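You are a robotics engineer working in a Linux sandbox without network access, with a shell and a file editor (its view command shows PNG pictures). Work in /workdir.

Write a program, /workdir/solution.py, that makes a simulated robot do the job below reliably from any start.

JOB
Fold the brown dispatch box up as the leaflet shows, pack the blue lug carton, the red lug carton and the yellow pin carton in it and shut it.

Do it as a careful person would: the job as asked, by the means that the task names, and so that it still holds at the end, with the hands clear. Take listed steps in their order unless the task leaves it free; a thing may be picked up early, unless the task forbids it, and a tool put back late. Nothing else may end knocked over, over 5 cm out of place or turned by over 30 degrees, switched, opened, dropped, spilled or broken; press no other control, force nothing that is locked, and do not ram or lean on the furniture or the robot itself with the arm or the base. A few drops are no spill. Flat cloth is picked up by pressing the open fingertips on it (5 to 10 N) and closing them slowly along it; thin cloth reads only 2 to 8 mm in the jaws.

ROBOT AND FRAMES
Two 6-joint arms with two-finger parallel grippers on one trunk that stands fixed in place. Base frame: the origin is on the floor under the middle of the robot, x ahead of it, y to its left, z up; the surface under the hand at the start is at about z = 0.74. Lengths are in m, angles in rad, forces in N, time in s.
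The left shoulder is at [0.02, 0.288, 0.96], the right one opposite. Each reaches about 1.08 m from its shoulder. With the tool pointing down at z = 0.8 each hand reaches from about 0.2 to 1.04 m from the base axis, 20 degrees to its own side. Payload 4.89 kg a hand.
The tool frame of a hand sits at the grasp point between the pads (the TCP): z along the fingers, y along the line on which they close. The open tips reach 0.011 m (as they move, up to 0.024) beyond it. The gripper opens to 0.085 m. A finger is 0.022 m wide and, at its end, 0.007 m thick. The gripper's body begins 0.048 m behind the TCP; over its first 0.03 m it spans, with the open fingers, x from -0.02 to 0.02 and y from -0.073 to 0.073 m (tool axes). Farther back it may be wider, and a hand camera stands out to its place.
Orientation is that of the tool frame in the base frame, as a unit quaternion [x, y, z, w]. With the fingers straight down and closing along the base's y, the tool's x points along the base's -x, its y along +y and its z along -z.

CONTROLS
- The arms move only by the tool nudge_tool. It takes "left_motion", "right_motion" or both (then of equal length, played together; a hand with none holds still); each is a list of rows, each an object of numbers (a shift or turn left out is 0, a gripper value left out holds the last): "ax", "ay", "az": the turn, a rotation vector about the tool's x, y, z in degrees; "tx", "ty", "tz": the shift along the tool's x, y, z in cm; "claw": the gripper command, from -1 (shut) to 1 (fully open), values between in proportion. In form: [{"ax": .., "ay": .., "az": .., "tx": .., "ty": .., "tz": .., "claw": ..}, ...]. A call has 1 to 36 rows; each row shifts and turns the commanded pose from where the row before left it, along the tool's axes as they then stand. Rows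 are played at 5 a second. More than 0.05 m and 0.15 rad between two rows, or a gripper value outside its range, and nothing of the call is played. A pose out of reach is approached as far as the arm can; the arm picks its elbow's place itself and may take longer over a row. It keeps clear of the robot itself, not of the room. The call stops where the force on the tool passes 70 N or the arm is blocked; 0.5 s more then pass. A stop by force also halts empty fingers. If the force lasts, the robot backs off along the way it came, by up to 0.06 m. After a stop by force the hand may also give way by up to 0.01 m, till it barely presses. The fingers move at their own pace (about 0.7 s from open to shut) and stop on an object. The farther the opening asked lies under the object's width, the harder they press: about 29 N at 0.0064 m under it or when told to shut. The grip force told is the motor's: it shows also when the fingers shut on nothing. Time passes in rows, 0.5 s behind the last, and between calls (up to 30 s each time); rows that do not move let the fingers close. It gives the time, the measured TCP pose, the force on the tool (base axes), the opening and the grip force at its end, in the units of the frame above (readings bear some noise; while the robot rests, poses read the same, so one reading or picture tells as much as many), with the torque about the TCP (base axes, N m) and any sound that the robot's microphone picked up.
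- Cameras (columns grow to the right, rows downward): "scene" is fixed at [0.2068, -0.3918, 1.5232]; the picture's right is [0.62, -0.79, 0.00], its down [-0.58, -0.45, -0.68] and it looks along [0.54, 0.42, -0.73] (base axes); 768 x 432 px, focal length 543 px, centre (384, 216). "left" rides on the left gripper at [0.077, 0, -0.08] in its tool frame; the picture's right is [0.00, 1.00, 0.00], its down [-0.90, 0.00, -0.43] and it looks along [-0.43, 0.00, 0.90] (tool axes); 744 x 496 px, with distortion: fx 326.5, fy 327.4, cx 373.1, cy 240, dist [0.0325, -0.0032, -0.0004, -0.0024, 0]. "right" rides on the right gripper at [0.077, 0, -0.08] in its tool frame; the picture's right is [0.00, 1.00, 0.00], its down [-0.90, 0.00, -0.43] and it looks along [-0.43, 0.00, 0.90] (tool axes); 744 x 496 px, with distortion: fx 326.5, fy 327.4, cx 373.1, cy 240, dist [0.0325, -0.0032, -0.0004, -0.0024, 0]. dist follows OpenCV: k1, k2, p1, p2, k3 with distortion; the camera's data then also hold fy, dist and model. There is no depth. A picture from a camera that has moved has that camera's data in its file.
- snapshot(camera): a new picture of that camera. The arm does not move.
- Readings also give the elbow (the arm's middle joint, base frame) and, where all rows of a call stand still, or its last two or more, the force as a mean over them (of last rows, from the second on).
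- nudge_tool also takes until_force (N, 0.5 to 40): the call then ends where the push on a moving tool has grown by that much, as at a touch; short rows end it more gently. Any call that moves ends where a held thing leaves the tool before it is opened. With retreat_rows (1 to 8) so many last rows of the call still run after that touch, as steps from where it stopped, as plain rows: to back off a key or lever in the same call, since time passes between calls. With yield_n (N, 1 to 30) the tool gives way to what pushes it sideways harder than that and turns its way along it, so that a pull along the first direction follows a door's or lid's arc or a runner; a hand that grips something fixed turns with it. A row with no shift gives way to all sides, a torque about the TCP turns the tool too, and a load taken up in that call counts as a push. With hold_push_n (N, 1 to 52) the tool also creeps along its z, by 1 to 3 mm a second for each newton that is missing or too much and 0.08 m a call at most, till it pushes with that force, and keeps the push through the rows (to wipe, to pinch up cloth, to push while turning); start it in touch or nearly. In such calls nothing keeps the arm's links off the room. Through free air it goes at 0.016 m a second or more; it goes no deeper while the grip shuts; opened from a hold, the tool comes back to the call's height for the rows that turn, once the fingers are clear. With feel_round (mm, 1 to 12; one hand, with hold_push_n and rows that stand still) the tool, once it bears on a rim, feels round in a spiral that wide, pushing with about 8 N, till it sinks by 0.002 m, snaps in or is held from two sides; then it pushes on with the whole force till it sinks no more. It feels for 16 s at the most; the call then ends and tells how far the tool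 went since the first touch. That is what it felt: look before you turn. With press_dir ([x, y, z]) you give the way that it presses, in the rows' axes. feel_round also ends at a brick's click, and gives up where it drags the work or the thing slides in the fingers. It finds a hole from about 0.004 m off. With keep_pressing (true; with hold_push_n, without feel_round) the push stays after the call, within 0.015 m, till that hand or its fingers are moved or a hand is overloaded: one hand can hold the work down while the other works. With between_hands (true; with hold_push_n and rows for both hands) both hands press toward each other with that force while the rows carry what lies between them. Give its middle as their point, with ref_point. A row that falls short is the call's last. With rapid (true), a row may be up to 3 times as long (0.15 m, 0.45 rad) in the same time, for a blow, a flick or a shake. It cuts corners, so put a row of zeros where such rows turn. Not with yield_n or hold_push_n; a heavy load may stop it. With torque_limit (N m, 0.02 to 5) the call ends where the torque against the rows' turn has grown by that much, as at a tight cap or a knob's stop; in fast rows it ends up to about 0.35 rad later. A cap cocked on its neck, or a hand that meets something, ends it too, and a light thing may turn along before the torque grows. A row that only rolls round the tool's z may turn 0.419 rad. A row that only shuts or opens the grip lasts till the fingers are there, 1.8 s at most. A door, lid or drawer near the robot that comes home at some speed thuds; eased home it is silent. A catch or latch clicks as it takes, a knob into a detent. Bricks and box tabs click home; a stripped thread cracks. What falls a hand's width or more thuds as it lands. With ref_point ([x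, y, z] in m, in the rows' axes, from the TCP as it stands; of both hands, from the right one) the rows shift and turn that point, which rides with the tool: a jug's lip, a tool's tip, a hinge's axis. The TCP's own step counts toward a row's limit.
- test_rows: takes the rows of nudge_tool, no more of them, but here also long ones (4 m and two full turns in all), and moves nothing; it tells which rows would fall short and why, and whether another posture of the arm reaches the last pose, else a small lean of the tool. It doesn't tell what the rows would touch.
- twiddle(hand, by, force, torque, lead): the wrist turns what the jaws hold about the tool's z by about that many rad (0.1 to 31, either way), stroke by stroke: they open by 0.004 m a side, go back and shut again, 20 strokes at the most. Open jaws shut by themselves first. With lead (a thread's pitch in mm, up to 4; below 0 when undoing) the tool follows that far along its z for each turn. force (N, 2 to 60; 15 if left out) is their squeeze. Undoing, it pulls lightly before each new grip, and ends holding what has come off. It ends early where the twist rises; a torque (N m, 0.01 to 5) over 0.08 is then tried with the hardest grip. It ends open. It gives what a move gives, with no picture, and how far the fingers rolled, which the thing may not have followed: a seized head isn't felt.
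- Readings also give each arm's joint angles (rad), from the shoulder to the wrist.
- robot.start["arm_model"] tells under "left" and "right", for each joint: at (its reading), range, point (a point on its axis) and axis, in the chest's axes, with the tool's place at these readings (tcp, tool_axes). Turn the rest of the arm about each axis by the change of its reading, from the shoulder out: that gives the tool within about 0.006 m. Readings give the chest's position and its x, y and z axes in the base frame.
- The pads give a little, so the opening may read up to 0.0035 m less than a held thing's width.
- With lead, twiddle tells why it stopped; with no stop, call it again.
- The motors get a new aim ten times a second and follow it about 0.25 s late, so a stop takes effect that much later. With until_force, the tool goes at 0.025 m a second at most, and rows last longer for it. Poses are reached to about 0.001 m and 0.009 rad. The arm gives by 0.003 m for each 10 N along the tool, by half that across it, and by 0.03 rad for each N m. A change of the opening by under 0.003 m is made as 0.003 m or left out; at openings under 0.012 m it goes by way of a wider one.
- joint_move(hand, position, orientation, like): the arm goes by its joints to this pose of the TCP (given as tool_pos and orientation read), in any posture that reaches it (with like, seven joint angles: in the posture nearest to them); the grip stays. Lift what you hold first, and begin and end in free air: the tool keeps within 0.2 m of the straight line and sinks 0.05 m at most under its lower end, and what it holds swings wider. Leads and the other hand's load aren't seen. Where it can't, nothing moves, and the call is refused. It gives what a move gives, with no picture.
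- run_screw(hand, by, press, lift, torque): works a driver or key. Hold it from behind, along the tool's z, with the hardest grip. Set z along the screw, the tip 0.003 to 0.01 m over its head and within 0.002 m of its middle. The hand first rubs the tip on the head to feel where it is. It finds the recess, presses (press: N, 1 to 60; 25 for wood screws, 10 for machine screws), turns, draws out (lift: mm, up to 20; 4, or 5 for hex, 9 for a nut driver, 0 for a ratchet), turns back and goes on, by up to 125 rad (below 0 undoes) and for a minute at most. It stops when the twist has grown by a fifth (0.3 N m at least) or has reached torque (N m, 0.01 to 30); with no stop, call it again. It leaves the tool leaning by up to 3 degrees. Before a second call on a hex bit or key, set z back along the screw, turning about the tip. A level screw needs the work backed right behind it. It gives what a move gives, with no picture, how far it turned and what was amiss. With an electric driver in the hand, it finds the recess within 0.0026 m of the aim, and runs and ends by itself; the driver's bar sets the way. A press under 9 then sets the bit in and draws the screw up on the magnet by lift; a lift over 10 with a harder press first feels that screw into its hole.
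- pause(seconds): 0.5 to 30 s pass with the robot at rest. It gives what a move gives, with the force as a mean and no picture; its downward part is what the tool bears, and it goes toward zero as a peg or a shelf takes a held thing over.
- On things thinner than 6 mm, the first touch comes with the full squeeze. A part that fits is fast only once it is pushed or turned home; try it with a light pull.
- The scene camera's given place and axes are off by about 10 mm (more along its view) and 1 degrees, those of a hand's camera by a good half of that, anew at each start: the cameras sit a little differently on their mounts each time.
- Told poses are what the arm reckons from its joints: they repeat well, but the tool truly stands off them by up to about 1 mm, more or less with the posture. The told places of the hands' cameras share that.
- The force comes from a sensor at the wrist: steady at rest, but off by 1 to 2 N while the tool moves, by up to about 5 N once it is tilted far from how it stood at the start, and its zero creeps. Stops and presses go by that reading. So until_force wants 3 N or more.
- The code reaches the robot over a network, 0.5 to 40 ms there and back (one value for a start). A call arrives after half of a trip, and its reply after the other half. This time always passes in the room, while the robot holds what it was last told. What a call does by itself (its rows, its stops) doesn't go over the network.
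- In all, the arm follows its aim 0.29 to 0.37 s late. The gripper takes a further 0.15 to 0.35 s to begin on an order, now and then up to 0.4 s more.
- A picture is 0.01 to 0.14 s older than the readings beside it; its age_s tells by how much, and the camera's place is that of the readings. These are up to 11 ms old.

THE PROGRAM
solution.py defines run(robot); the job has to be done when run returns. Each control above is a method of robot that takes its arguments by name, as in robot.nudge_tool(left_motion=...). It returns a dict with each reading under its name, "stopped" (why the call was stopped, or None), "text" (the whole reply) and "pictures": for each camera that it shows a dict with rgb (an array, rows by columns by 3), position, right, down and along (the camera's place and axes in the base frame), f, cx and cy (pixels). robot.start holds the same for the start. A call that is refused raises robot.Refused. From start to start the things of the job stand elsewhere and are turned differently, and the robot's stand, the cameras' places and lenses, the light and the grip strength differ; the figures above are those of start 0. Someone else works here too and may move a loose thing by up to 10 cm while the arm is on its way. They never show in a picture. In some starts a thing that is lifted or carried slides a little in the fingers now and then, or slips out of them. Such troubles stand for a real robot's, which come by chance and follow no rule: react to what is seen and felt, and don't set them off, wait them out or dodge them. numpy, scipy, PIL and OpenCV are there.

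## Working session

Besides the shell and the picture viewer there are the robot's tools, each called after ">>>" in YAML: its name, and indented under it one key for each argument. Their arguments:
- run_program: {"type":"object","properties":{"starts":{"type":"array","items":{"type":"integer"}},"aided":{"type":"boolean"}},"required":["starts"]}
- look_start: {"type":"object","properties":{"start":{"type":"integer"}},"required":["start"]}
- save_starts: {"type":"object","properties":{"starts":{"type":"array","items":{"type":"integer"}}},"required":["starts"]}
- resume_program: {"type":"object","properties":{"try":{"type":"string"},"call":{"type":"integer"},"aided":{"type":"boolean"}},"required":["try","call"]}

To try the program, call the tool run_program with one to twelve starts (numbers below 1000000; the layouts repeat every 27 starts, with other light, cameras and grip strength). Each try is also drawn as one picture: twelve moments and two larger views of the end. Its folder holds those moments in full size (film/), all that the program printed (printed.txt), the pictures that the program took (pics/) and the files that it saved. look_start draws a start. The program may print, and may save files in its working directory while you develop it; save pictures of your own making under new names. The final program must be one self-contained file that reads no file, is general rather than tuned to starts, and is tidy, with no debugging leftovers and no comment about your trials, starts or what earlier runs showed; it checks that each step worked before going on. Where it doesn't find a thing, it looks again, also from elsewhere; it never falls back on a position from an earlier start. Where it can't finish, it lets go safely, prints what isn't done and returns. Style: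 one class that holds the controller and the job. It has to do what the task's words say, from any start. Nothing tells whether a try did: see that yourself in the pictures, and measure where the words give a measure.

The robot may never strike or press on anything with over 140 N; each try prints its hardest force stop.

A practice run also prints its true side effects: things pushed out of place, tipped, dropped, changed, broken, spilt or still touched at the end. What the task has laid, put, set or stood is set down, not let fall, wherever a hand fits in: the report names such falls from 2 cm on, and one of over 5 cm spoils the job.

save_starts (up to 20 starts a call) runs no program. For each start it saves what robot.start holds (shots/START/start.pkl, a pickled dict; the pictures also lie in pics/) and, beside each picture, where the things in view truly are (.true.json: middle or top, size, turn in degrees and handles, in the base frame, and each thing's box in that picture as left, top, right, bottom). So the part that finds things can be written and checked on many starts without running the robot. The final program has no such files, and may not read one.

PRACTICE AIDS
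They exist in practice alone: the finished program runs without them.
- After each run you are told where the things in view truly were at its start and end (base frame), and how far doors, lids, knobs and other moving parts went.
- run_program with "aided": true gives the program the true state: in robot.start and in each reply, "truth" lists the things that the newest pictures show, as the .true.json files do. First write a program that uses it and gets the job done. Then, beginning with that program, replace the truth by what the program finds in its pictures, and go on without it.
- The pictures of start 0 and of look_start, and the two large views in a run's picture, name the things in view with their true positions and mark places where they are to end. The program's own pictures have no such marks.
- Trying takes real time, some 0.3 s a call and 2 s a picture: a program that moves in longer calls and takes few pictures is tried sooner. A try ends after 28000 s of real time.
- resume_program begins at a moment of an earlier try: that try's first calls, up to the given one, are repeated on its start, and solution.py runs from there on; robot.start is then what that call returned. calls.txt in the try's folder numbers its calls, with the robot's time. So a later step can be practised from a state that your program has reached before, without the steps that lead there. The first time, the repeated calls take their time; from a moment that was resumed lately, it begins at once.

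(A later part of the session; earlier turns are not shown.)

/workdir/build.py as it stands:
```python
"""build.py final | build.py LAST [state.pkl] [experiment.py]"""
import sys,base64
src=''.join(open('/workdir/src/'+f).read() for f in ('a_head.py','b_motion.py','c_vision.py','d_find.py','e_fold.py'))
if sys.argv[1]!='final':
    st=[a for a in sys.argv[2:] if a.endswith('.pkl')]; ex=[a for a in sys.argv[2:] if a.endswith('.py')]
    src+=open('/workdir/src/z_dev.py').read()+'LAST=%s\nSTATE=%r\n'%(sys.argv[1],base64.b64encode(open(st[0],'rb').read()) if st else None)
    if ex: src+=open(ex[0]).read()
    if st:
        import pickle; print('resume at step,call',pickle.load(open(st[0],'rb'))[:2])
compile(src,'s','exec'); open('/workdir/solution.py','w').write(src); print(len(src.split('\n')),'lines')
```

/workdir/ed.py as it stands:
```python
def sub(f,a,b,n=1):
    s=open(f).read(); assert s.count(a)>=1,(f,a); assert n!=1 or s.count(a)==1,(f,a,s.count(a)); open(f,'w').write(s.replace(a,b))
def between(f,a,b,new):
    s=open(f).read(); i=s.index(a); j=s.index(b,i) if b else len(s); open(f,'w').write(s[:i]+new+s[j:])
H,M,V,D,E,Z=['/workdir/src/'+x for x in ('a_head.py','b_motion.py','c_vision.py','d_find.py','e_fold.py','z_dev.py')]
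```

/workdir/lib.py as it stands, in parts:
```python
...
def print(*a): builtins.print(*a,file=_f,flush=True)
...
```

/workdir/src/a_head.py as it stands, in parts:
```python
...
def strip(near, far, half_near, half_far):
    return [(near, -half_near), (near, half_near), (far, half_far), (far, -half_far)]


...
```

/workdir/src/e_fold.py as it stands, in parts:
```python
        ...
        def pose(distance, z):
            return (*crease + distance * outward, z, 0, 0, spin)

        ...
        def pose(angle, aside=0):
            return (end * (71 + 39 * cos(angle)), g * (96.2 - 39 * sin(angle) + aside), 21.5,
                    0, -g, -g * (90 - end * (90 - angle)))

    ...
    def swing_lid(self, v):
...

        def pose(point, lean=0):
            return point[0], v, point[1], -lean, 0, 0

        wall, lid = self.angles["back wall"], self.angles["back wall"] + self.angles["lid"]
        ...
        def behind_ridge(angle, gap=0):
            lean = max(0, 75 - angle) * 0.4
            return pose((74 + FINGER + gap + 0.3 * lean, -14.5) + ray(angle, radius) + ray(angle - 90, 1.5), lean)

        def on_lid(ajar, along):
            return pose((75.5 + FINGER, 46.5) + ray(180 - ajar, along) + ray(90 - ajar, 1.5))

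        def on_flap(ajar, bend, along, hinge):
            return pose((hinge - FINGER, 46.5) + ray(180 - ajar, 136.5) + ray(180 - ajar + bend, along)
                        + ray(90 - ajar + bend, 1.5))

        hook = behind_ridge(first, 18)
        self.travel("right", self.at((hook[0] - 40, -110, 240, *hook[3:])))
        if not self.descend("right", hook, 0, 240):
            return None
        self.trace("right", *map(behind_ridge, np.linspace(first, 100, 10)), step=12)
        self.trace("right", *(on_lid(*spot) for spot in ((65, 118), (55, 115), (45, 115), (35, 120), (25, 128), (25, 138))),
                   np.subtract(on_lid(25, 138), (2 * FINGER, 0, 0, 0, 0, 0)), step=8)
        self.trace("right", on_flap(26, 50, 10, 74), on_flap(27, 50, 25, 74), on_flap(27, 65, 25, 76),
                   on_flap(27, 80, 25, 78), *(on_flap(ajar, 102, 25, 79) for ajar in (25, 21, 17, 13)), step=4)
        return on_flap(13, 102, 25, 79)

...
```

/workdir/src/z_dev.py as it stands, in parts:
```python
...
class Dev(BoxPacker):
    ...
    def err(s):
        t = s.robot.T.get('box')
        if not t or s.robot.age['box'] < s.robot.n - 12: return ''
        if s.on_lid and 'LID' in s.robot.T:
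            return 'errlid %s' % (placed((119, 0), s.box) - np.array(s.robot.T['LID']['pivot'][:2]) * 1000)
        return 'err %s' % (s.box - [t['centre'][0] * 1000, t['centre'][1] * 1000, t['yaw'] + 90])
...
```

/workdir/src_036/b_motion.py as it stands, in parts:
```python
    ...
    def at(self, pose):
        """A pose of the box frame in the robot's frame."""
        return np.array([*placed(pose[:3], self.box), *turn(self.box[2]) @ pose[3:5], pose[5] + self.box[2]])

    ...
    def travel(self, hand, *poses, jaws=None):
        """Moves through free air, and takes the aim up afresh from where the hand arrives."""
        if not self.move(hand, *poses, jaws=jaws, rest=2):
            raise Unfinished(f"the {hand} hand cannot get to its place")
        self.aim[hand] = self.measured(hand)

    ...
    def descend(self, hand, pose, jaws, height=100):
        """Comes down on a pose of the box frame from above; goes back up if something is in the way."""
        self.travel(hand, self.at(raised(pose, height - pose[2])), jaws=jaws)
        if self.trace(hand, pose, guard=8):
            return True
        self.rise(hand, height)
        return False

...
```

```bash
cd /workdir && W=200 ./lg 041 '^( carton|STEP|UNF|END|DROP|hard)|>>' | sed 's/  */ /g' | awk '!(/yellow True \[77/)' | grep -v "(0.755, [0-9]*) \[(1.0\|touch" | sed 's/True \[.*uv/uv/' | cut -c1-130 | head -60
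```

```text
== 041_start3
 carton 352 blue uv [ 11.1 -273.7] err [-0.9 -2. -0. 0.5] (0.752, 0) [(1.0, 'L')]
DROPPED blue
 carton 368 blue False None uv err (0.783, 54) [(0.4, 'O')]
 carton 375 blue False None uv err (0.783, 54) [(0.39, 'T')]
 carton tumbled 382 blue True [ 684.2 -114.7 41.2 0.4 57.6 89.6] ([0.686, -0.112, 0.783], 54, 0.0)
 carton 398 blue uv [ 33.4 -227. ] err [-1.1 -1.5 -0. -0.1] (0.752, 0) [(1.0, 'L')]
DROPPED blue
 carton 422 blue uv [ 36.3 -187.6] err [-0.7 -1. -0. 0.3] (0.752, 180) [(1.0, 'T')]
 carton 427 blue uv [ 36.4 -187.5] err [-0.7 -0.9 -0. 0.4] (0.752, 180) [(1.0, 'O')]
 carton 451 red uv [ 110.3 -301.4] err [-1.7 -2.1 -0. 0.2] (0.752, 0) [(1.0, 'L')]
DROPPED red
 carton 467 red False None uv err (0.781, 50) [(0.34, 'T')]
 carton 474 red False None uv err (0.781, 50) [(0.36, 'O')]
 carton tumbled 481 red True [ 627.4 -110. 42. 1. 49.4 88.8] ([0.628, -0.109, 0.781], 50, 0.0)
 carton 497 red uv [ -21.9 -232.2] err [-1.8 -0.6 -0. -0.1] (0.752, 0) [(1.0, 'L')]
DROPPED red
DROPPED yellow
 carton 556 blue uv [35.1 0.6] err [-1.8 -0.3 -0. 0.2] (0.755, 180) [(0.96, 'T')]
 carton 556 yellow False None uv err (0.78, 46) [(0.41, 'L')]
 carton 563 yellow False None uv err (0.78, 46) [(0.4, 'O')]
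 carton tumbled 570 yellow True [627.4 35.4 41. 0.4 -45.2 90.6] ([0.628, 0.036, 0.78], 46, 0.0)
 carton 586 yellow uv [-20.5 230. ] err [-1.8 -0.8 -0. 0.5] (0.752, 0) [(1.0, 'L')]
DROPPED yellow
 carton 602 yellow False None uv err (0.78, 55) [(0.37, 'O')]
 carton 610 yellow False None uv err (0.78, 55) [(0.58, 'L')]
 carton tumbled 617 yellow True [627. 80.2 41.5 1.4 54.6 88.5] ([0.628, 0.08, 0.78], 55, 0.0)
 >> 627 ['stopped in row 3 (left hand): the held thing left the tool; the commanded pose is now the measured one']
 carton 633 yellow uv [-23.4 180.1] err [-1.7 -0.8 -0. 0.6] (0.752, 180) [(1.0, 'T')]
 carton 638 yellow uv [-23.3 180.3] err [-1.7 -0.7 -0. 0.5] (0.752, 180) [(1.0, 'T')]
```

```bash
cd /workdir && python3 build.py 9 && cat > sm.py <<'EOF'
"""sm.py RUN: compact per-start summary of dev logs"""
import sys,glob,re
for d in sorted(glob.glob(f'/workdir/runs/{sys.argv[1]}*'),key=lambda s:int(s.split('start')[1])):
    lines=open(d+'/log.txt').read().split('\n'); print('==',d.split('/')[-1],[ (l.split()[1],l.split('call ')[1].split()[0]) for l in lines if l.startswith('STEP')].__repr__().replace("'",'').replace(', ',':').replace('):(',' '))
    step='';sup=[]
    for l in lines:
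        if l.startswith('STEP'): step=l.split()[1]
        l=re.sub(' +',' ',l)
        if l.startswith(' box'):
            m=re.search(r'(True|False) \[([^\]]*)\]',l); s=[float(x) for x in m.group(2).split(',')]
            e=re.search(r'err(?:lid)? \[([^\]]*)\]',l); e=max(abs(float(x)) for x in e.group(1).split()) if e else 0
            if len(s)>1 or s[0]<0.85 or e>3.5: print('  ',step,l[:170])
        elif l.startswith(' >>') and 'touch' not in l and not ('click' in l and step=='5'): print('  ',step,l[:150])
        elif l.startswith(' >>') and 'touch' in l and step not in '018': print('  ',step,l[:150])
        elif l.startswith(('UNF','END',' carton tumbled')): print('  ',l[:170])
        elif l.startswith(' carton') and 'False' in l and step=='8' and '(0.755' in l: print('  ',step,l[:120])
        elif l.startswith(' inhand'):
            m=re.search(r"array\(\[([^\]]*)\]\), ([-0-9.]+), (\d+)",l)
            if not m or 'None' in l or max(abs(float(x)) for x in m.group(1).split(','))>3 or abs(float(m.group(2)))>3 or 5<int(m.group(3))<175: print('  ',step,l[:150])
    p=open(d+'/printed.txt').read().strip().split('\n')[-1]; print('  ',p[:200])
EOF
```

```text
1229 lines
```

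>>> run_program:
  starts: [20,9,15,17]
  aided: true

```text
start 20: the program ran to its end; ended at 975 s after 466 calls; force stops 0; side effects: none; picture: runs/042_start20/film.png
truly, at the start (base frame, m): brown dispatch box middle [0.575, -0.178, 0.741], turned -94.0 degrees; blue lug carton middle [0.574, -0.388, 0.752], turned 43.0 degrees; brown dispatch box inside top [0.576, -0.179, 0.743], turned -94.0 degrees; red lug carton middle [0.687, -0.363, 0.752], turned -51.0 degrees; yellow pin carton middle [0.652, 0.124, 0.752], turned -89.0 degrees; brown dispatch box left side middle [0.583, -0.06, 0.741], turned to 0.0 degrees (shut 90.0, open 0.0); brown dispatch box left front ear middle [0.484, -0.053, 0.741], turned to -0.0 degrees (shut 90.0, open 0.0); brown dispatch box left back ear middle [0.679, -0.067, 0.741], turned to 0.0 degrees (shut 90.0, open 0.0); brown dispatch box right front ear middle [0.467, -0.29, 0.741], turned to -0.0 degrees (shut 90.0, open 0.0); brown dispatch box right side middle [0.566, -0.297, 0.741], turned to 0.0 degrees (shut 90.0, open 0.0); brown dispatch box right back ear middle [0.662, -0.304, 0.741], turned to 0.0 degrees (shut 90.0, open 0.0); brown dispatch box front wall middle [0.478, -0.172, 0.741], turned to -0.0 degrees (shut 90.0, open 0.0); brown dispatch box wall top middle [0.452, -0.17, 0.741], turned to -0.0 degrees (shut 90.0, open 0.0); brown dispatch box left lid wing middle [0.773, -0.083, 0.741], turned to 0.0 degrees (shut 90.0, open 0.0); brown dispatch box inner wall middle [0.427, -0.168, 0.741], turned to -0.0 degrees (shut 90.0, open 0.0); brown dispatch box back wall middle [0.671, -0.185, 0.741], turned to -0.0 degrees (shut 90.0, open 0.0)
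truly, at the end (base frame, m): brown dispatch box left lid wing middle [0.605, 0.059, 0.77], turned to 90.6 degrees (shut 90.0, open 0.0); brown dispatch box right lid wing middle [0.605, -0.125, 0.77], turned to 89.8 degrees (shut 90.0, open 0.0); brown dispatch box left side middle [0.601, 0.064, 0.764], turned to 90.6 degrees (shut 90.0, open 0.0); brown dispatch box right side middle [0.601, -0.129, 0.764], turned to 91.2 degrees (shut 90.0, open 0.0); brown dispatch box lid middle [0.608, -0.033, 0.787], turned to 92.2 degrees (shut 90.0, open 0.0); brown dispatch box wall top middle [0.53, -0.033, 0.787], turned to 86.4 degrees (shut 90.0, open 0.0); brown dispatch box back wall middle [0.676, -0.033, 0.764], turned to 87.1 degrees (shut 90.0, open 0.0); brown dispatch box lid flap middle [0.538, -0.033, 0.77], turned to 87.1 degrees (shut 90.0, open 0.0); brown dispatch box inner wall middle [0.534, -0.033, 0.765], turned to 92.7 degrees (shut 90.0, open 0.0); brown dispatch box front wall middle [0.526, -0.033, 0.764], turned to 89.4 degrees (shut 90.0, open 0.0)
truly, parts that move: brown dispatch box left side turns from 90 (shut) to 0 (open) degrees: 0 at the start, 0 to 157.1 on the way, 90.6 at the end; brown dispatch box left front ear turns from 90 (shut) to 0 (open) degrees: -0 at the start, -67.3 to 152.8 on the way, 89.6 at the end; brown dispatch box left back ear turns from 90 (shut) to 0 (open) degrees: 0 at the start, -67.2 to 153.3 on the way, 89.4 at the end; brown dispatch box right front ear turns from 90 (shut) to 0 (open) degrees: -0 at the start, -62.7 to 152.4 on the way, 89.6 at the end; brown dispatch box right side turns from 90 (shut) to 0 (open) degrees: 0 at the start, 0 to 155.7 on the way, 91.2 at the end; brown dispatch box right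 back ear turns from 90 (shut) to 0 (open) degrees: 0 at the start, -62.7 to 153.1 on the way, 89.4 at the end; brown dispatch box front wall turns from 90 (shut) to 0 (open) degrees: -0 at the start, -0 to 90.8 on the way, 89.4 at the end; brown dispatch box wall top turns from 90 (shut) to 0 (open) degrees: -0 at the start, -0 to 99 on the way, 86.4 at the end
The box is folded, packed and shut.

start 9: the program ran to its end; ended at 935 s after 453 calls; force stops 0; side effects: none; picture: runs/042_start9/film.png
truly, at the start (base frame, m): brown dispatch box middle [0.74, 0.019, 0.741], turned -61.0 degrees; blue lug carton middle [0.59, -0.27, 0.752], turned 71.0 degrees; brown dispatch box inside top [0.742, 0.02, 0.743], turned -61.0 degrees; red lug carton middle [0.757, -0.265, 0.752], turned -25.0 degrees; yellow pin carton middle [0.688, 0.198, 0.752], turned 129.0 degrees; brown dispatch box left front ear middle [0.596, 0.076, 0.741], turned to -0.0 degrees (shut 90.0, open 0.0); brown dispatch box left side middle [0.683, 0.123, 0.741], turned to 0.0 degrees (shut 90.0, open 0.0); brown dispatch box right front ear middle [0.71, -0.133, 0.741], turned to -0.0 degrees (shut 90.0, open 0.0); brown dispatch box inner wall middle [0.61, -0.052, 0.741], turned to 0.0 degrees (shut 90.0, open 0.0); brown dispatch box left back ear middle [0.767, 0.169, 0.741], turned to 0.0 degrees (shut 90.0, open 0.0); brown dispatch box wall top middle [0.632, -0.04, 0.741], turned to -0.0 degrees (shut 90.0, open 0.0); brown dispatch box front wall middle [0.655, -0.028, 0.741], turned to -0.0 degrees (shut 90.0, open 0.0); brown dispatch box right side middle [0.797, -0.086, 0.741], turned to 0.0 degrees (shut 90.0, open 0.0); brown dispatch box back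 wall middle [0.825, 0.065, 0.741], turned to -0.0 degrees (shut 90.0, open 0.0); brown dispatch box left lid wing middle [0.855, 0.206, 0.741], turned to 0.0 degrees (shut 90.0, open 0.0)
truly, at the end (base frame, m): brown dispatch box middle [0.603, 0.017, 0.741], turned -89.0 degrees; brown dispatch box right lid wing middle [0.61, -0.075, 0.77], turned to 90.9 degrees (shut 90.0, open 0.0); brown dispatch box left lid wing middle [0.606, 0.109, 0.77], turned to 89.2 degrees (shut 90.0, open 0.0); brown dispatch box right side middle [0.605, -0.079, 0.764], turned to 91.6 degrees (shut 90.0, open 0.0); brown dispatch box left side middle [0.601, 0.113, 0.764], turned to 91.0 degrees (shut 90.0, open 0.0); brown dispatch box lid middle [0.611, 0.017, 0.787], turned to 92.7 degrees (shut 90.0, open 0.0); brown dispatch box wall top middle [0.532, 0.015, 0.787], turned to 86.5 degrees (shut 90.0, open 0.0); brown dispatch box back wall middle [0.679, 0.018, 0.764], turned to 87.2 degrees (shut 90.0, open 0.0); brown dispatch box lid flap middle [0.541, 0.015, 0.769], turned to 86.8 degrees (shut 90.0, open 0.0); brown dispatch box inner wall middle [0.536, 0.015, 0.765], turned to 92.6 degrees (shut 90.0, open 0.0); brown dispatch box front wall middle [0.529, 0.015, 0.764], turned to 89.4 degrees (shut 90.0, open 0.0)
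truly, parts that move: brown dispatch box left front ear turns from 90 (shut) to 0 (open) degrees: -0 at the start, -63.8 to 153.2 on the way, 89.6 at the end; brown dispatch box left side turns from 90 (shut) to 0 (open) degrees: 0 at the start, 0 to 156 on the way, 91 at the end; brown dispatch box right front ear turns from 90 (shut) to 0 (open) degrees: -0 at the start, -61.4 to 152.5 on the way, 89.6 at the end; brown dispatch box inner wall turns from 90 (shut) to 0 (open) degrees: 0 at the start, 0 to 109.3 on the way, 92.6 at the end; brown dispatch box left back ear turns from 90 (shut) to 0 (open) degrees: 0 at the start, -63.8 to 153.2 on the way, 89.4 at the end; brown dispatch box wall top turns from 90 (shut) to 0 (open) degrees: -0 at the start, -0 to 99 on the way, 86.5 at the end; brown dispatch box front wall turns from 90 (shut) to 0 (open) degrees: -0 at the start, -0 to 90.8 on the way, 89.4 at the end; brown dispatch box right side turns from 90 (shut) to 0 (open) degrees: 0 at the start, 0 to 155.3 on the way, 91.6 at the end
The box is folded, packed and shut.

start 15: the program ran to its end; ended at 922 s after 451 calls; force stops 0; side effects: none; picture: runs/042_start15/film.png
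truly, at the start (base frame, m): brown dispatch box middle [0.676, -0.015, 0.741], turned -58.0 degrees; blue lug carton middle [0.532, -0.217, 0.752], turned 118.0 degrees; brown dispatch box inside top [0.678, -0.014, 0.743], turned -58.0 degrees; red lug carton middle [0.725, -0.209, 0.752], turned -53.0 degrees; yellow pin carton middle [0.619, 0.287, 0.752], turned 22.0 degrees; yellow cloth middle [0.869, -0.502, 0.758], its own corners [[0.802, -0.436, 0.741], [0.766, -0.521, 0.761], [0.97, -0.531, 0.743], [0.904, -0.4, 0.741]], 34% lying open; brown dispatch box right front ear middle [0.654, -0.169, 0.741], turned to -0.0 degrees (shut 90.0, open 0.0); brown dispatch box right side middle [0.739, -0.117, 0.741], turned to 0.0 degrees (shut 90.0, open 0.0); brown dispatch box left side middle [0.614, 0.086, 0.741], turned to 0.0 degrees (shut 90.0, open 0.0); brown dispatch box left front ear middle [0.529, 0.034, 0.741], turned to -0.0 degrees (shut 90.0, open 0.0); brown dispatch box left back ear middle [0.696, 0.137, 0.741], turned to 0.0 degrees (shut 90.0, open 0.0); brown dispatch box inner wall middle [0.55, -0.093, 0.741], turned to 0.0 degrees (shut 90.0, open 0.0); brown dispatch box wall top middle [0.572, -0.079, 0.741], turned to -0.0 degrees (shut 90.0, open 0.0); brown dispatch box right back ear middle [0.82, -0.066, 0.741], turned to 0.0 degrees (shut 90.0, open 0.0); brown dispatch box front wall middle [0.594, -0.066, 0.741], turned to -0.0 degrees (shut 90.0, open 0.0); brown dispatch box left lid wing middle [0.782, 0.178, 0.741], turned to 0.0 degrees (shut 90.0, open 0.0)
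truly, at the end (base frame, m): brown dispatch box middle [0.601, -0.01, 0.741], turned -89.0 degrees; brown dispatch box right lid wing middle [0.606, -0.102, 0.77], turned to 89.5 degrees (shut 90.0, open 0.0); brown dispatch box left lid wing middle [0.604, 0.082, 0.77], turned to 90.7 degrees (shut 90.0, open 0.0); brown dispatch box right side middle [0.602, -0.106, 0.764], turned to 91.3 degrees (shut 90.0, open 0.0); brown dispatch box left side middle [0.6, 0.086, 0.764], turned to 90.9 degrees (shut 90.0, open 0.0); brown dispatch box lid middle [0.608, -0.01, 0.787], turned to 92.5 degrees (shut 90.0, open 0.0); brown dispatch box wall top middle [0.53, -0.011, 0.787], turned to 87.7 degrees (shut 90.0, open 0.0); brown dispatch box back wall middle [0.676, -0.009, 0.764], turned to 87.1 degrees (shut 90.0, open 0.0); brown dispatch box lid flap middle [0.538, -0.01, 0.769], turned to 86.9 degrees (shut 90.0, open 0.0); brown dispatch box inner wall middle [0.534, -0.01, 0.765], turned to 91.4 degrees (shut 90.0, open 0.0); brown dispatch box front wall middle [0.526, -0.011, 0.764], turned to 89.3 degrees (shut 90.0, open 0.0)
truly, parts that move: brown dispatch box right front ear turns from 90 (shut) to 0 (open) degrees: -0 at the start, -58.8 to 152.9 on the way, 89.6 at the end; brown dispatch box right side turns from 90 (shut) to 0 (open) degrees: 0 at the start, 0 to 154.5 on the way, 91.3 at the end; brown dispatch box left side turns from 90 (shut) to 0 (open) degrees: 0 at the start, 0 to 156.5 on the way, 90.9 at the end; brown dispatch box left front ear turns from 90 (shut) to 0 (open) degrees: -0 at the start, -65.4 to 153.1 on the way, 89.6 at the end; brown dispatch box left back ear turns from 90 (shut) to 0 (open) degrees: 0 at the start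, -65.4 to 153.3 on the way, 89.4 at the end; brown dispatch box inner wall turns from 90 (shut) to 0 (open) degrees: 0 at the start, 0 to 108.6 on the way, 91.4 at the end; brown dispatch box wall top turns from 90 (shut) to 0 (open) degrees: -0 at the start, -0 to 98.9 on the way, 87.7 at the end; brown dispatch box right back ear turns from 90 (shut) to 0 (open) degrees: 0 at the start, -58.7 to 152.8 on the way, 89.4 at the end
The box is folded, packed and shut.

start 17: the program ran to its end; ended at 918 s after 462 calls; force stops 0; side effects: none; picture: runs/042_start17/film.png
truly, at the start (base frame, m): brown dispatch box middle [0.726, -0.161, 0.741], turned -73.0 degrees; blue lug carton middle [0.724, -0.358, 0.752], turned 174.0 degrees; brown dispatch box inside top [0.727, -0.161, 0.743], turned -73.0 degrees; red lug carton middle [0.901, -0.386, 0.752], turned -145.0 degrees; yellow pin carton middle [0.796, 0.116, 0.752], turned -114.0 degrees; brown dispatch box left front ear middle [0.596, -0.076, 0.741], turned to -0.0 degrees (shut 90.0, open 0.0); brown dispatch box right front ear middle [0.665, -0.304, 0.741], turned to -0.0 degrees (shut 90.0, open 0.0); brown dispatch box left side middle [0.691, -0.047, 0.741], turned to 0.0 degrees (shut 90.0, open 0.0); brown dispatch box inner wall middle [0.584, -0.204, 0.741], turned to -0.0 degrees (shut 90.0, open 0.0); brown dispatch box wall top middle [0.608, -0.197, 0.741], turned to -0.0 degrees (shut 90.0, open 0.0); brown dispatch box left back ear middle [0.783, -0.019, 0.741], turned to 0.0 degrees (shut 90.0, open 0.0); brown dispatch box front wall middle [0.633, -0.189, 0.741], turned to -0.0 degrees (shut 90.0, open 0.0); brown dispatch box right side middle [0.76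, -0.275, 0.741], turned to 0.0 degrees (shut 90.0, open 0.0); brown dispatch box left lid wing middle [0.877, -0.001, 0.741], turned to 0.0 degrees (shut 90.0, open 0.0); brown dispatch box back wall middle [0.818, -0.133, 0.741], turned to -0.0 degrees (shut 90.0, open 0.0)
truly, at the end (base frame, m): brown dispatch box middle [0.702, -0.036, 0.741], turned -90.0 degrees; blue lug carton middle [0.739, -0.038, 0.755], turned 180.0 degrees; brown dispatch box inside top [0.703, -0.036, 0.743], turned -90.0 degrees; red lug carton middle [0.681, -0.08, 0.755], turned 179.0 degrees; yellow pin carton middle [0.681, 0.008, 0.755], turned -180.0 degrees; brown dispatch box lid flap middle [0.922, -0.037, 0.871], turned to 48.0 degrees (shut 90.0, open 0.0); brown dispatch box wall top middle [0.631, -0.036, 0.787], turned to 85.7 degrees (shut 90.0, open 0.0); brown dispatch box left side middle [0.702, 0.06, 0.764], turned to 90.9 degrees (shut 90.0, open 0.0); brown dispatch box right lid wing middle [0.858, -0.128, 0.826], turned to 91.3 degrees (shut 90.0, open 0.0); brown dispatch box inner wall middle [0.635, -0.036, 0.765], turned to 93.4 degrees (shut 90.0, open 0.0); brown dispatch box front wall middle [0.627, -0.036, 0.764], turned to 89.4 degrees (shut 90.0, open 0.0); brown dispatch box lid middle [0.866, -0.037, 0.811], turned to -0.3 degrees (shut 90.0, open 0.0); brown dispatch box left back ear middle [0.773, 0.034, 0.764], turned to 89.9 degrees (shut 90.0, open 0.0); brown dispatch box left lid wing middle [0.859, 0.054, 0.826], turned to 92.6 degrees (shut 90.0, open 0.0); brown dispatch box back wall middle [0.794, -0.037, 0.755], turned to 37.8 degrees (shut 90.0, open 0.0); brown dispatch box right side middle [0.701, -0.132, 0.764], turned to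 91.5 degrees (shut 90.0, open 0.0)
truly, parts that move: brown dispatch box left front ear turns from 90 (shut) to 0 (open) degrees: -0 at the start, -68.1 to 152.9 on the way, 89.6 at the end; brown dispatch box right front ear turns from 90 (shut) to 0 (open) degrees: -0 at the start, -61.7 to 153.2 on the way, 89.6 at the end; brown dispatch box left side turns from 90 (shut) to 0 (open) degrees: 0 at the start, 0 to 157.4 on the way, 90.9 at the end; brown dispatch box inner wall turns from 90 (shut) to 0 (open) degrees: -0 at the start, -0 to 108.8 on the way, 93.4 at the end; brown dispatch box wall top turns from 90 (shut) to 0 (open) degrees: -0 at the start, -0 to 98.9 on the way, 85.7 at the end; brown dispatch box left back ear turns from 90 (shut) to 0 (open) degrees: 0 at the start, -68.1 to 153.1 on the way, 89.9 at the end; brown dispatch box front wall turns from 90 (shut) to 0 (open) degrees: -0 at the start, -0 to 90.7 on the way, 89.4 at the end; brown dispatch box right side turns from 90 (shut) to 0 (open) degrees: 0 at the start, 0 to 155.4 on the way, 91.5 at the end
Stopped: the right hand cannot get to its place. Not done: shutting the lid.
```

```bash
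cd /workdir; python3 sm.py 042
```

```text
== 042_start9 [(0:0 1:36 2:84 3:136 4:147 5:201 6:248 7:266 8:360 9:428)]
   5  >> 221 ['stopped in row 5 (right hand): the held thing left the tool; the commanded pose is now the measured one']
   5  >> 223 ['stopped in row 4 (right hand): the held thing left the tool; the commanded pose is now the measured one']
   5  >> 226 ['stopped in row 4 (right hand): the held thing left the tool; the commanded pose is now the measured one']
   5  >> 230 ['stopped in row 4 (right hand): the held thing left the tool; the commanded pose is now the measured one']
   7  box 277 2 True [0.97] [542.7 11.5 0.6] LIDDOWN errlid [-82.3 2.8] {'BW': 42} | BW=41 FW=89 IW=93 LBE=90 LFE=90 LS=91 RBE=90 RFE=90 RS=92 RW=1 WT=86
   END 453 t 934.9 BW=87 FLAP=87 IW=93 LBE=89 LFE=90 LID=93 LS=91 LW=89 RBE=90 RFE=90 RS=92 RW=91 WT=86
   The box is folded, packed and shut.
== 042_start15 [(0:0 1:36 2:84 3:136 4:147 5:201 6:245 7:263 8:358 9:426)]
   5  >> 222 ['stopped in row 5 (right hand): the held thing left the tool; the commanded pose is now the measured one']
   5  >> 225 ['stopped in row 4 (right hand): the held thing left the tool; the commanded pose is now the measured one']
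   7  box 274 2 True [0.98] [542.1 -12.6 0.1] LIDDOWN errlid [-33.9 3.7] {'BW': 39} | BW=39 FW=89 IW=92 LBE=90 LFE=90 LS=91 RBE=90 RFE=90 RS=91 WT=88
   END 451 t 921.4 BW=87 LBE=89 LFE=90 LID=92 LS=91 LW=91 RBE=89 RFE=90 RS=91 RW=90 WT=88
   The box is folded, packed and shut.
== 042_start17 [(0:0 1:36 2:105 3:158 4:169 5:224 6:267 7:285 8:379 9:447)]
   9  >> 458 ['right hand out of reach, approached as far as the arm can: row 4 (row 4: joint 3 at its end (1 is at the shoulder); shor']
   UNFINISHED the right hand cannot get to its place
   END 462 t 917.5 FLAP=48 FW=89 IW=93 LBE=90 LFE=90 LS=91 LW=93 RFE=90 RW=91 WT=86
   Stopped: the right hand cannot get to its place. Not done: shutting the lid.
== 042_start20 [(0:0 1:36 2:105 3:156 4:167 5:221 6:261 7:279 8:373 9:441)]
   7  box 290 2 True [0.97] [542.5 -36.6 0.4] LIDDOWN errlid [-31.5 3.2] {'BW': 42} | BW=41 FW=89 IW=93 LBE=90 LFE=90 LS=91 RBE=90 RFE=90 RS=91 WT=86
   END 466 t 975.0 BW=87 LBE=89 LFE=90 LID=92 LS=91 LW=91 RBE=89 RFE=90 RS=91 RW=90 WT=86
   The box is folded, packed and shut.
```

```bash
cd /workdir && python3 - <<'EOF'
from ed import *
sub(E,'''        def pose(point, lean=0):
            return point[0], v, point[1], -lean, 0, 0
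''','''        def pose(point, lean=0):
            return point[0], v, point[1], -lean, -0.8 * lean, 0
''')
sub(E,'''        hook = behind_ridge(first, 18)
        self.travel("right", self.at((hook[0] - 40, -110, 240, *hook[3:])))
        if not self.descend("right", hook, 0, 240):
''','''        hook, height = behind_ridge(first, 18), ridge[1] + 60
        self.travel("right", self.at((hook[0] - 60, -160, max(height, 185), *hook[3:])),
                    self.at((hook[0], -120, height, *hook[3:])))
        if not self.descend("right", hook, 0, height):
''')
sub(Z,'''if s.on_lid and 'LID' in s.robot.T:''','''if s.on_lid and s.robot.age.get('LID', -99) < s.robot.n - 2: return ''
        if s.on_lid:''')
EOF
python3 build.py 9 runs/042_start17/state9.pkl; sed -i "s/and not ('click' in l and step=='5')/and not (('click' in l or 'held thing' in l) and step=='5')/" sm.py
```

```text
resume at step,call (9, 447)
1231 lines
```

>>> resume_program:
  try: "042_start17"
  call: 447
  aided: true

```text
start 17: the program ran to its end; ended at 950 s after 25 calls; force stops 0; side effects: none; picture: runs/043_start17/film.png
truly, at the start (base frame, m): brown dispatch box middle [0.726, -0.161, 0.741], turned -73.0 degrees; blue lug carton middle [0.724, -0.358, 0.752], turned 174.0 degrees; brown dispatch box inside top [0.727, -0.161, 0.743], turned -73.0 degrees; red lug carton middle [0.901, -0.386, 0.752], turned -145.0 degrees; yellow pin carton middle [0.796, 0.116, 0.752], turned -114.0 degrees; brown dispatch box left front ear middle [0.596, -0.076, 0.741], turned to -0.0 degrees (shut 90.0, open 0.0); brown dispatch box right front ear middle [0.665, -0.304, 0.741], turned to -0.0 degrees (shut 90.0, open 0.0); brown dispatch box left side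 middle [0.691, -0.047, 0.741], turned to 0.0 degrees (shut 90.0, open 0.0); brown dispatch box inner wall middle [0.584, -0.204, 0.741], turned to -0.0 degrees (shut 90.0, open 0.0); brown dispatch box wall top middle [0.608, -0.197, 0.741], turned to -0.0 degrees (shut 90.0, open 0.0); brown dispatch box left back ear middle [0.783, -0.019, 0.741], turned to 0.0 degrees (shut 90.0, open 0.0); brown dispatch box front wall middle [0.633, -0.189, 0.741], turned to -0.0 degrees (shut 90.0, open 0.0); brown dispatch box right side middle [0.76, -0.275, 0.741], turned to 0.0 degrees (shut 90.0, open 0.0); brown dispatch box left lid wing middle [0.877, -0.001, 0.741], turned to 0.0 degrees (shut 90.0, open 0.0); brown dispatch box back wall middle [0.818, -0.133, 0.741], turned to -0.0 degrees (shut 90.0, open 0.0)
truly, at the end (base frame, m): brown dispatch box middle [0.704, -0.035, 0.741], turned -89.0 degrees; brown dispatch box left lid wing middle [0.707, 0.057, 0.77], turned to 90.6 degrees (shut 90.0, open 0.0); brown dispatch box right lid wing middle [0.709, -0.128, 0.77], turned to 89.3 degrees (shut 90.0, open 0.0); brown dispatch box left side middle [0.703, 0.061, 0.764], turned to 90.9 degrees (shut 90.0, open 0.0); brown dispatch box right side middle [0.705, -0.131, 0.764], turned to 91.5 degrees (shut 90.0, open 0.0); brown dispatch box lid middle [0.711, -0.035, 0.787], turned to 92.4 degrees (shut 90.0, open 0.0); brown dispatch box wall top middle [0.633, -0.036, 0.787], turned to 86.0 degrees (shut 90.0, open 0.0); brown dispatch box back wall middle [0.779, -0.035, 0.764], turned to 87.1 degrees (shut 90.0, open 0.0); brown dispatch box lid flap middle [0.641, -0.036, 0.769], turned to 87.0 degrees (shut 90.0, open 0.0); brown dispatch box inner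 wall middle [0.636, -0.036, 0.765], turned to 93.1 degrees (shut 90.0, open 0.0); brown dispatch box front wall middle [0.629, -0.036, 0.764], turned to 89.4 degrees (shut 90.0, open 0.0)
truly, parts that move: brown dispatch box left front ear turns from 90 (shut) to 0 (open) degrees: -0 at the start, -68.1 to 152.9 on the way, 89.6 at the end; brown dispatch box right front ear turns from 90 (shut) to 0 (open) degrees: -0 at the start, -61.7 to 153.2 on the way, 89.6 at the end; brown dispatch box left side turns from 90 (shut) to 0 (open) degrees: 0 at the start, 0 to 157.4 on the way, 90.9 at the end; brown dispatch box inner wall turns from 90 (shut) to 0 (open) degrees: -0 at the start, -0 to 108.8 on the way, 93.1 at the end; brown dispatch box wall top turns from 90 (shut) to 0 (open) degrees: -0 at the start, -0 to 98.9 on the way, 86 at the end; brown dispatch box left back ear turns from 90 (shut) to 0 (open) degrees: 0 at the start, -68.1 to 153.1 on the way, 89.4 at the end; brown dispatch box front wall turns from 90 (shut) to 0 (open) degrees: -0 at the start, -0 to 90.7 on the way, 89.4 at the end; brown dispatch box right side turns from 90 (shut) to 0 (open) degrees: 0 at the start, 0 to 155.4 on the way, 91.5 at the end
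The box is folded, packed and shut.
```

```bash
cd /workdir && W=200 ./lg 043 | sed 's/LBE=[0-9]* //;s/LFE=[0-9]* //;s/RBE=[0-9]* //;s/RFE=[0-9]* //;s/ [LR]S=[0-9]*//g;s/ WT=.*//;s/  */ /g' | grep -v "perch\|hold_down"; grep -h "swing_lid\|press_lid" runs/042_start{9,15,20}/log.txt | sed 's/LBE=[0-9]* //;s/LFE=[0-9]* //;s/RBE=[0-9]* //;s/RFE=[0-9]* //;s/ [LR]S=[0-9]*//g;s/ WT=.*//;s/  */ /g' | grep "FLAP=[189]"
```

```text
== 043_start17
STEP 9 shutting the lid call 447 t 895.6
 box 450 2 True [0.94] [701.4 -36.6 -0.2] err [-0.6 -0.6 -0.2] {'BW': 38, 'LID': 0} | IW=93 LW=93 RW=91
 box 456 1 True [0.97] [702.4 -35.8 -0.1] err [ 0.4 0.2 -0.1] {} | BW=38 FW=89 IW=93 RW=91
 m 457 r swing_lid ok p [ 253.6 -120.2 170.5] e [-0.2 -0.2 -0.7 -0.2 0.3 -0.2] F [ 0.4 0. -1.5] oF 11.7 w 0.0 19 BW=38 FLAP=48 FW=89 IW=93 RW=91
 m 458 r swing_lid ok p [252.5 -25.2 172. ] e [-1.3 -0.2 0.9 -0. -0.3 0.2] F [ 0.6 -0.1 -1. ] oF 11.7 w 0.0 20 BW=38 FLAP=48 FW=89 IW=93 LW=93 RW=91
 m 459 r swing_lid ok p [254.1 -24.9 96. ] e [ 0.4 0.1 0.6 0.4 0.3 -0.2] F [ 1.2 -1.2 -0.6] oF 11.5 w 0.0 19 FLAP=49 FW=89 IW=93 LW=93 RW=91
 m 460 r swing_lid ok p [ 55.9 -24.7 166.9] e [ 1.2 0.3 0.9 0.2 0.2 -0.1] F [ 1.8 0.1 -0.1] oF 11.4 w 0.0 15 BW=91 FLAP=48 FW=89 IW=93 LID=13 LW=93 RW=91
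 m 461 r swing_lid ok p [-59.3 -24.5 107.4] e [ 0.7 0.5 1.2 0.2 0.2 -0.1] F [1. 0. 0.6] oF 11.2 w 0.0 14 BW=91 FLAP=48 FW=89 IW=93 LID=64 LW=93 RW=91
 m 462 r swing_lid ok p [-69. -24.3 53.7] e [-2.1 0.7 1.5 0.5 0.1 0. ] F [-6. 0.6 2.1] oF 10.9 w 0.0 14 FLAP=101 FW=89 IW=93 LID=82 LW=91 RW=89
 m 463 r press_lid ok p [-44.7 -24.8 92.9] e [ 0.3 0.2 0.9 0.5 0.2 -0.1] F [ 0.9 0.1 -0.2] oF 11.9 w 0.0 19 FLAP=91 FW=89 IW=93 LID=82 LW=91 RW=89
 m 464 r press_lid ok p [-45.1 -24.5 49.3] e [-0.1 0.5 1.3 0.3 0.2 -0.1] F [ 0.4 -0.1 0.7] oF 11.2 w 0.0 14 FLAP=87 FW=89 IW=93 LID=92 LW=91 RW=89
 box 470 2 True [0.87] [704.7 -35.4 0.8] err [ 0.7 -0.4 -0.2] {'BW': 88, 'LID': 91} | BW=87 LID=92 LW=91 RW=89
END 472 t 949.0 BW=87 LID=92 LW=91 RW=89
 m 443 r swing_lid ok p [-69.3 -24.5 52.8] e [-2.4 0.5 0.6 0.3 0. 0. ] F [-5. -0.6 3.1] oF 10.7 w 0.0 16 FLAP=101 FW=89 IW=93 LID=83 LW=89 RW=91
 m 444 r press_lid ok p [-45.5 -25. 92.2] e [-0.5 -0. 0.2 0.1 -0.1 0. ] F [0.2 0.3 1. ] oF 11.2 w 0.0 20 FLAP=91 FW=89 IW=93 LID=83 LW=89 RW=91
 m 445 r press_lid ok p [-46.3 -24.3 48.7] e [-1.3 0.7 0.7 0.1 -0.1 0. ] F [0.4 0.3 2. ] oF 10.9 w 0.0 16 FLAP=87 FW=89 IW=93 LID=92 LW=89 RW=91
 m 441 r swing_lid ok p [-68.5 -25. 52.9] e [-1.6 0. 0.7 0.3 0.1 0.1] F [-6.7 1.5 1.7] oF 12.2 w 0.0 16 FLAP=102 FW=89 IW=91 LID=82 LW=91 RW=90
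 m 442 r press_lid ok p [-44.3 -25. 92.3] e [ 0.7 0. 0.3 0.1 0.1 -0. ] F [-0.6 1.2 0.3] oF 12.6 w 0.0 20 FLAP=91 FW=89 IW=91 LID=82 LW=91 RW=90
 m 443 r press_lid ok p [-44.3 -25.1 48.8] e [ 0.7 -0.1 0.8 0. 0.1 -0. ] F [-0.3 0.9 1.4] oF 12.5 w 0.0 17 FLAP=87 FW=89 IW=91 LID=92 LW=91 RW=90
 m 456 r swing_lid ok p [-69.6 -22.5 53.6] e [-2.6 2.5 1.4 0.5 -0.1 -0.2] F [-8.2 -0.4 1.7] oF 12.0 w 0.0 21 FLAP=102 FW=89 IW=93 LID=82 LW=91 RW=90
 m 457 r press_lid ok p [-45.2 -22.5 93.3] e [-0.2 2.5 1.3 0.2 -0.1 -0.2] F [-0.3 -0.6 -0.9] oF 12.9 w 0.0 24 FLAP=91 FW=89 IW=93 LID=82 LW=91 RW=90
 m 458 r press_lid ok p [-45.6 -22.6 49.6] e [-0.6 2.4 1.6 0.1 -0.1 -0.2] F [-0.5 -0.7 0.9] oF 12.6 w 0.0 21 FLAP=87 FW=89 IW=93 LID=92 LW=91 RW=90
```

```bash
cd /workdir; ls v | head -40; ls -S runs/042_start20/film | head -3
```

```text
a.png
b.png
00_0s.png
11_975s.png
10_849s.png
```

```bash
cd /workdir && ls && wc -l src/*.py && cat src/a_head.py
```

```text
build.py
cam.py
dev.py
e1.py
e10.py
e2.py
e3.py
e4.py
e5.py
e6.py
e7.py
e8.py
e9.py
ed.py
lg
lg2
lib.py
mk.sh
mont.py
off.py
pics
pv
runs
shots
sm.py
solution.py
src
src_036
start0
t1.py
t2.py
t3.py
t_v2.py
t_v3.py
t_vis.py
v
x1.py
x_drop.py
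  136 src/a_head.py
  115 src/b_motion.py
  290 src/c_vision.py
  265 src/d_find.py
  334 src/e_fold.py
   88 src/z_dev.py
 1228 total
"""Folds the brown dispatch box as its leaflet shows, packs the three cartons in it and shuts it.

Lengths are in mm and angles in degrees; heights count from the table top. The box frame has its
origin under the middle of the base, with u toward the lid and v to the left.

A hand's pose is (x, y, z, lean_x, lean_y, spin): the place of the shut fingertips, how far the
hand's top leans toward x and y, and its turn about its own axis (0: camera toward the robot).
A carton's pose is told likewise, for its middle; with no spin it lies along x.
"""
from collections import namedtuple

import cv2
import numpy as np
from scipy.optimize import differential_evolution
from scipy.spatial.transform import Rotation

HANDS = {"left": 1, "right": -1}            # the sign of v on each hand's side
OTHER = {"left": "right", "right": "left"}
TIP = 23.5                                  # shut fingertips beyond the TCP
FINGER = 11                                 # half a finger's width
STIFFNESS = 2.4                             # N for each mm that the arm gives
CARD = 3                                    # thickness of the blank
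CARTON = np.array([80, 42, 24])
TOP = CARTON[:2]
LABEL = np.array([71.3, 35.2])              # on a carton's top, unless that has landed upside down
SLOTS = {"blue": (36, 0), "red": (-22, -42.5), "yellow": (-22, 42.5)}   # in packing order
SIDE_GRIP = (-15, 96.5, 22, -22, 0, 0)      # the left hand's pose on the left side, to tip the box
OVERHANG_PLACE = 139                        # base's middle behind the table's edge, for folding

# What a colour has more of than the table, as weights on the shares of red, green and blue.
TINTS = {"card": (7.5, -3.7, -3.7), "blue": (-4, 0, 4), "red": (1.4, -5.5, 0), "yellow": (1.6, 10, -1.6)}

Panel = namedtuple("Panel", "parent crease outward outline")
View = namedtuple("View", "hand position axes lens shares brightness")


def strip(near, far, half_near, half_far):
    return [(near, -half_near), (near, half_near), (far, half_far), (far, -half_far)]


def blank_panels():
    """The flat blank in the box frame; every panel is convex and comes after its parent."""
    panels = {
        "base": Panel(None, (0, 0), (1, 0), strip(-74, 74, 98, 98)),
        "front wall": Panel("base", (-74, 0), (-1, 0), strip(-74, -119.5, 98, 98)),
        "wall top": Panel("front wall", (-119.5, 0), (-1, 0), strip(-119.5, -126.3, 98, 98)),
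        "inner wall": Panel("wall top", (-126.3, 0), (-1, 0), strip(-126.3, -169, 93, 91)),
        "back wall": Panel("base", (74, 0), (1, 0), strip(74, 119, 96.5, 96.5)),
        "lid": Panel("back wall", (119, 0), (1, 0), strip(119, 257, 92.5, 92.5)),
        "flap": Panel("lid", (255.5, 0), (1, 0), strip(255.5, 293.5, 86.5, 76)),
    }
    for side, g in HANDS.items():
        for name, parent, crease, outward, outline in (
                ("tab", "inner wall", (-169, 0), (-1, 0), [(-169, 34.5), (-169, 69), (-172, 69), (-172, 34.5)]),
                ("side", "base", (0, 96.5), (0, 1), [(-71, 96.5), (71, 96.5), (71, 141.5), (-71, 141.5)]),
                ("front ear", side + " side", (-71, 0), (-1, 0),
                 [(-71, 99.4), (-71, 139.2), (-109.5, 139.2), (-129, 130), (-129, 99.4)]),
                ("back ear", side + " side", (71, 0), (1, 0),
                 [(71, 99.4), (71, 139.2), (103, 139.2), (123, 130), (123, 99.4)]),
                ("wing", "lid", (200, 91), (0, 1),
                 [(125, 92.5), (131, 107), (140, 115), (152, 122.5), (166, 129), (236, 129), (250, 92.5)])):
            mirror = np.array([1, g])
            panels[f"{side} {name}"] = Panel(parent, crease * mirror, outward * mirror, outline * mirror)
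    return panels


PANELS = blank_panels()


def sin(degrees):
    return np.sin(np.radians(degrees))


def cos(degrees):
    return np.cos(np.radians(degrees))


def turn(degrees):
    """The plane rotation by an angle."""
    return np.array([[cos(degrees), -sin(degrees)], [sin(degrees), cos(degrees)]])


def rotation(vector):
    """The rotation about a vector by as many degrees as it is long."""
    return Rotation.from_rotvec(np.radians(vector)).as_matrix()


def placed(points, place):
    """Points of a thing's own frame, once the thing stands at (x, y, yaw)."""
    points = np.array(points, float)
    points[..., :2] = points[..., :2] @ turn(place[2]).T + place[:2]
    return points


def slab(outline, bottom, top):
    return np.array([(*point, z) for z in (bottom, top) for point in outline], float)


def tool_axes(pose):
    return rotation([-pose[4], pose[3], 0]) @ rotation([0, 0, pose[5]]) @ np.diag([-1, 1, -1])


def raised(pose, height):
    return np.add(pose, [0, 0, height, 0, 0, 0])


def carton_corners(pose, size=CARTON):
    """The corners of a carton or, given a size with no height, of a patch on its top."""
    outline = strip(-size[0] / 2, size[0] / 2, size[1] / 2, size[1] / 2)
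    return slab(outline, -CARTON[2] / 2, sum(size[2:]) - CARTON[2] / 2) @ tool_axes(pose).T + pose[:3]


def lying(point, floor, spin):
    """The pose of a carton that lies flat with its bottom at this height."""
    return np.array([*point[:2], floor + CARTON[2] / 2, 0, 0, spin])


class Unfinished(Exception):
    """A step cannot be done."""


class BoxPacker:
    def __init__(self, robot):
        self.robot = robot
        self.reading = robot.start
        self.table = {hand: 740.0 for hand in HANDS}        # as each arm reckons it
        self.aim = {hand: self.measured(hand) for hand in HANDS}
        self.pressing = {}                                  # the aim of a hand that holds the box down
        self.mount = {hand: np.zeros(6) for hand in HANDS}  # how each camera sits off its told place
        self.grey = {}                                      # the table's colour in each camera
        self.box = np.zeros(3)                              # x, y, yaw
        self.angles = dict.fromkeys(PANELS, 0.0)
        self.on_lid = False                                 # the box is rocked back and lies on its lid
        self.edge = None                                    # x of the table's front edge
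        self.cartons = {}                                   # poses by colour
        self.first_hold = None                              # how the last carton sat in the fingers at first
```

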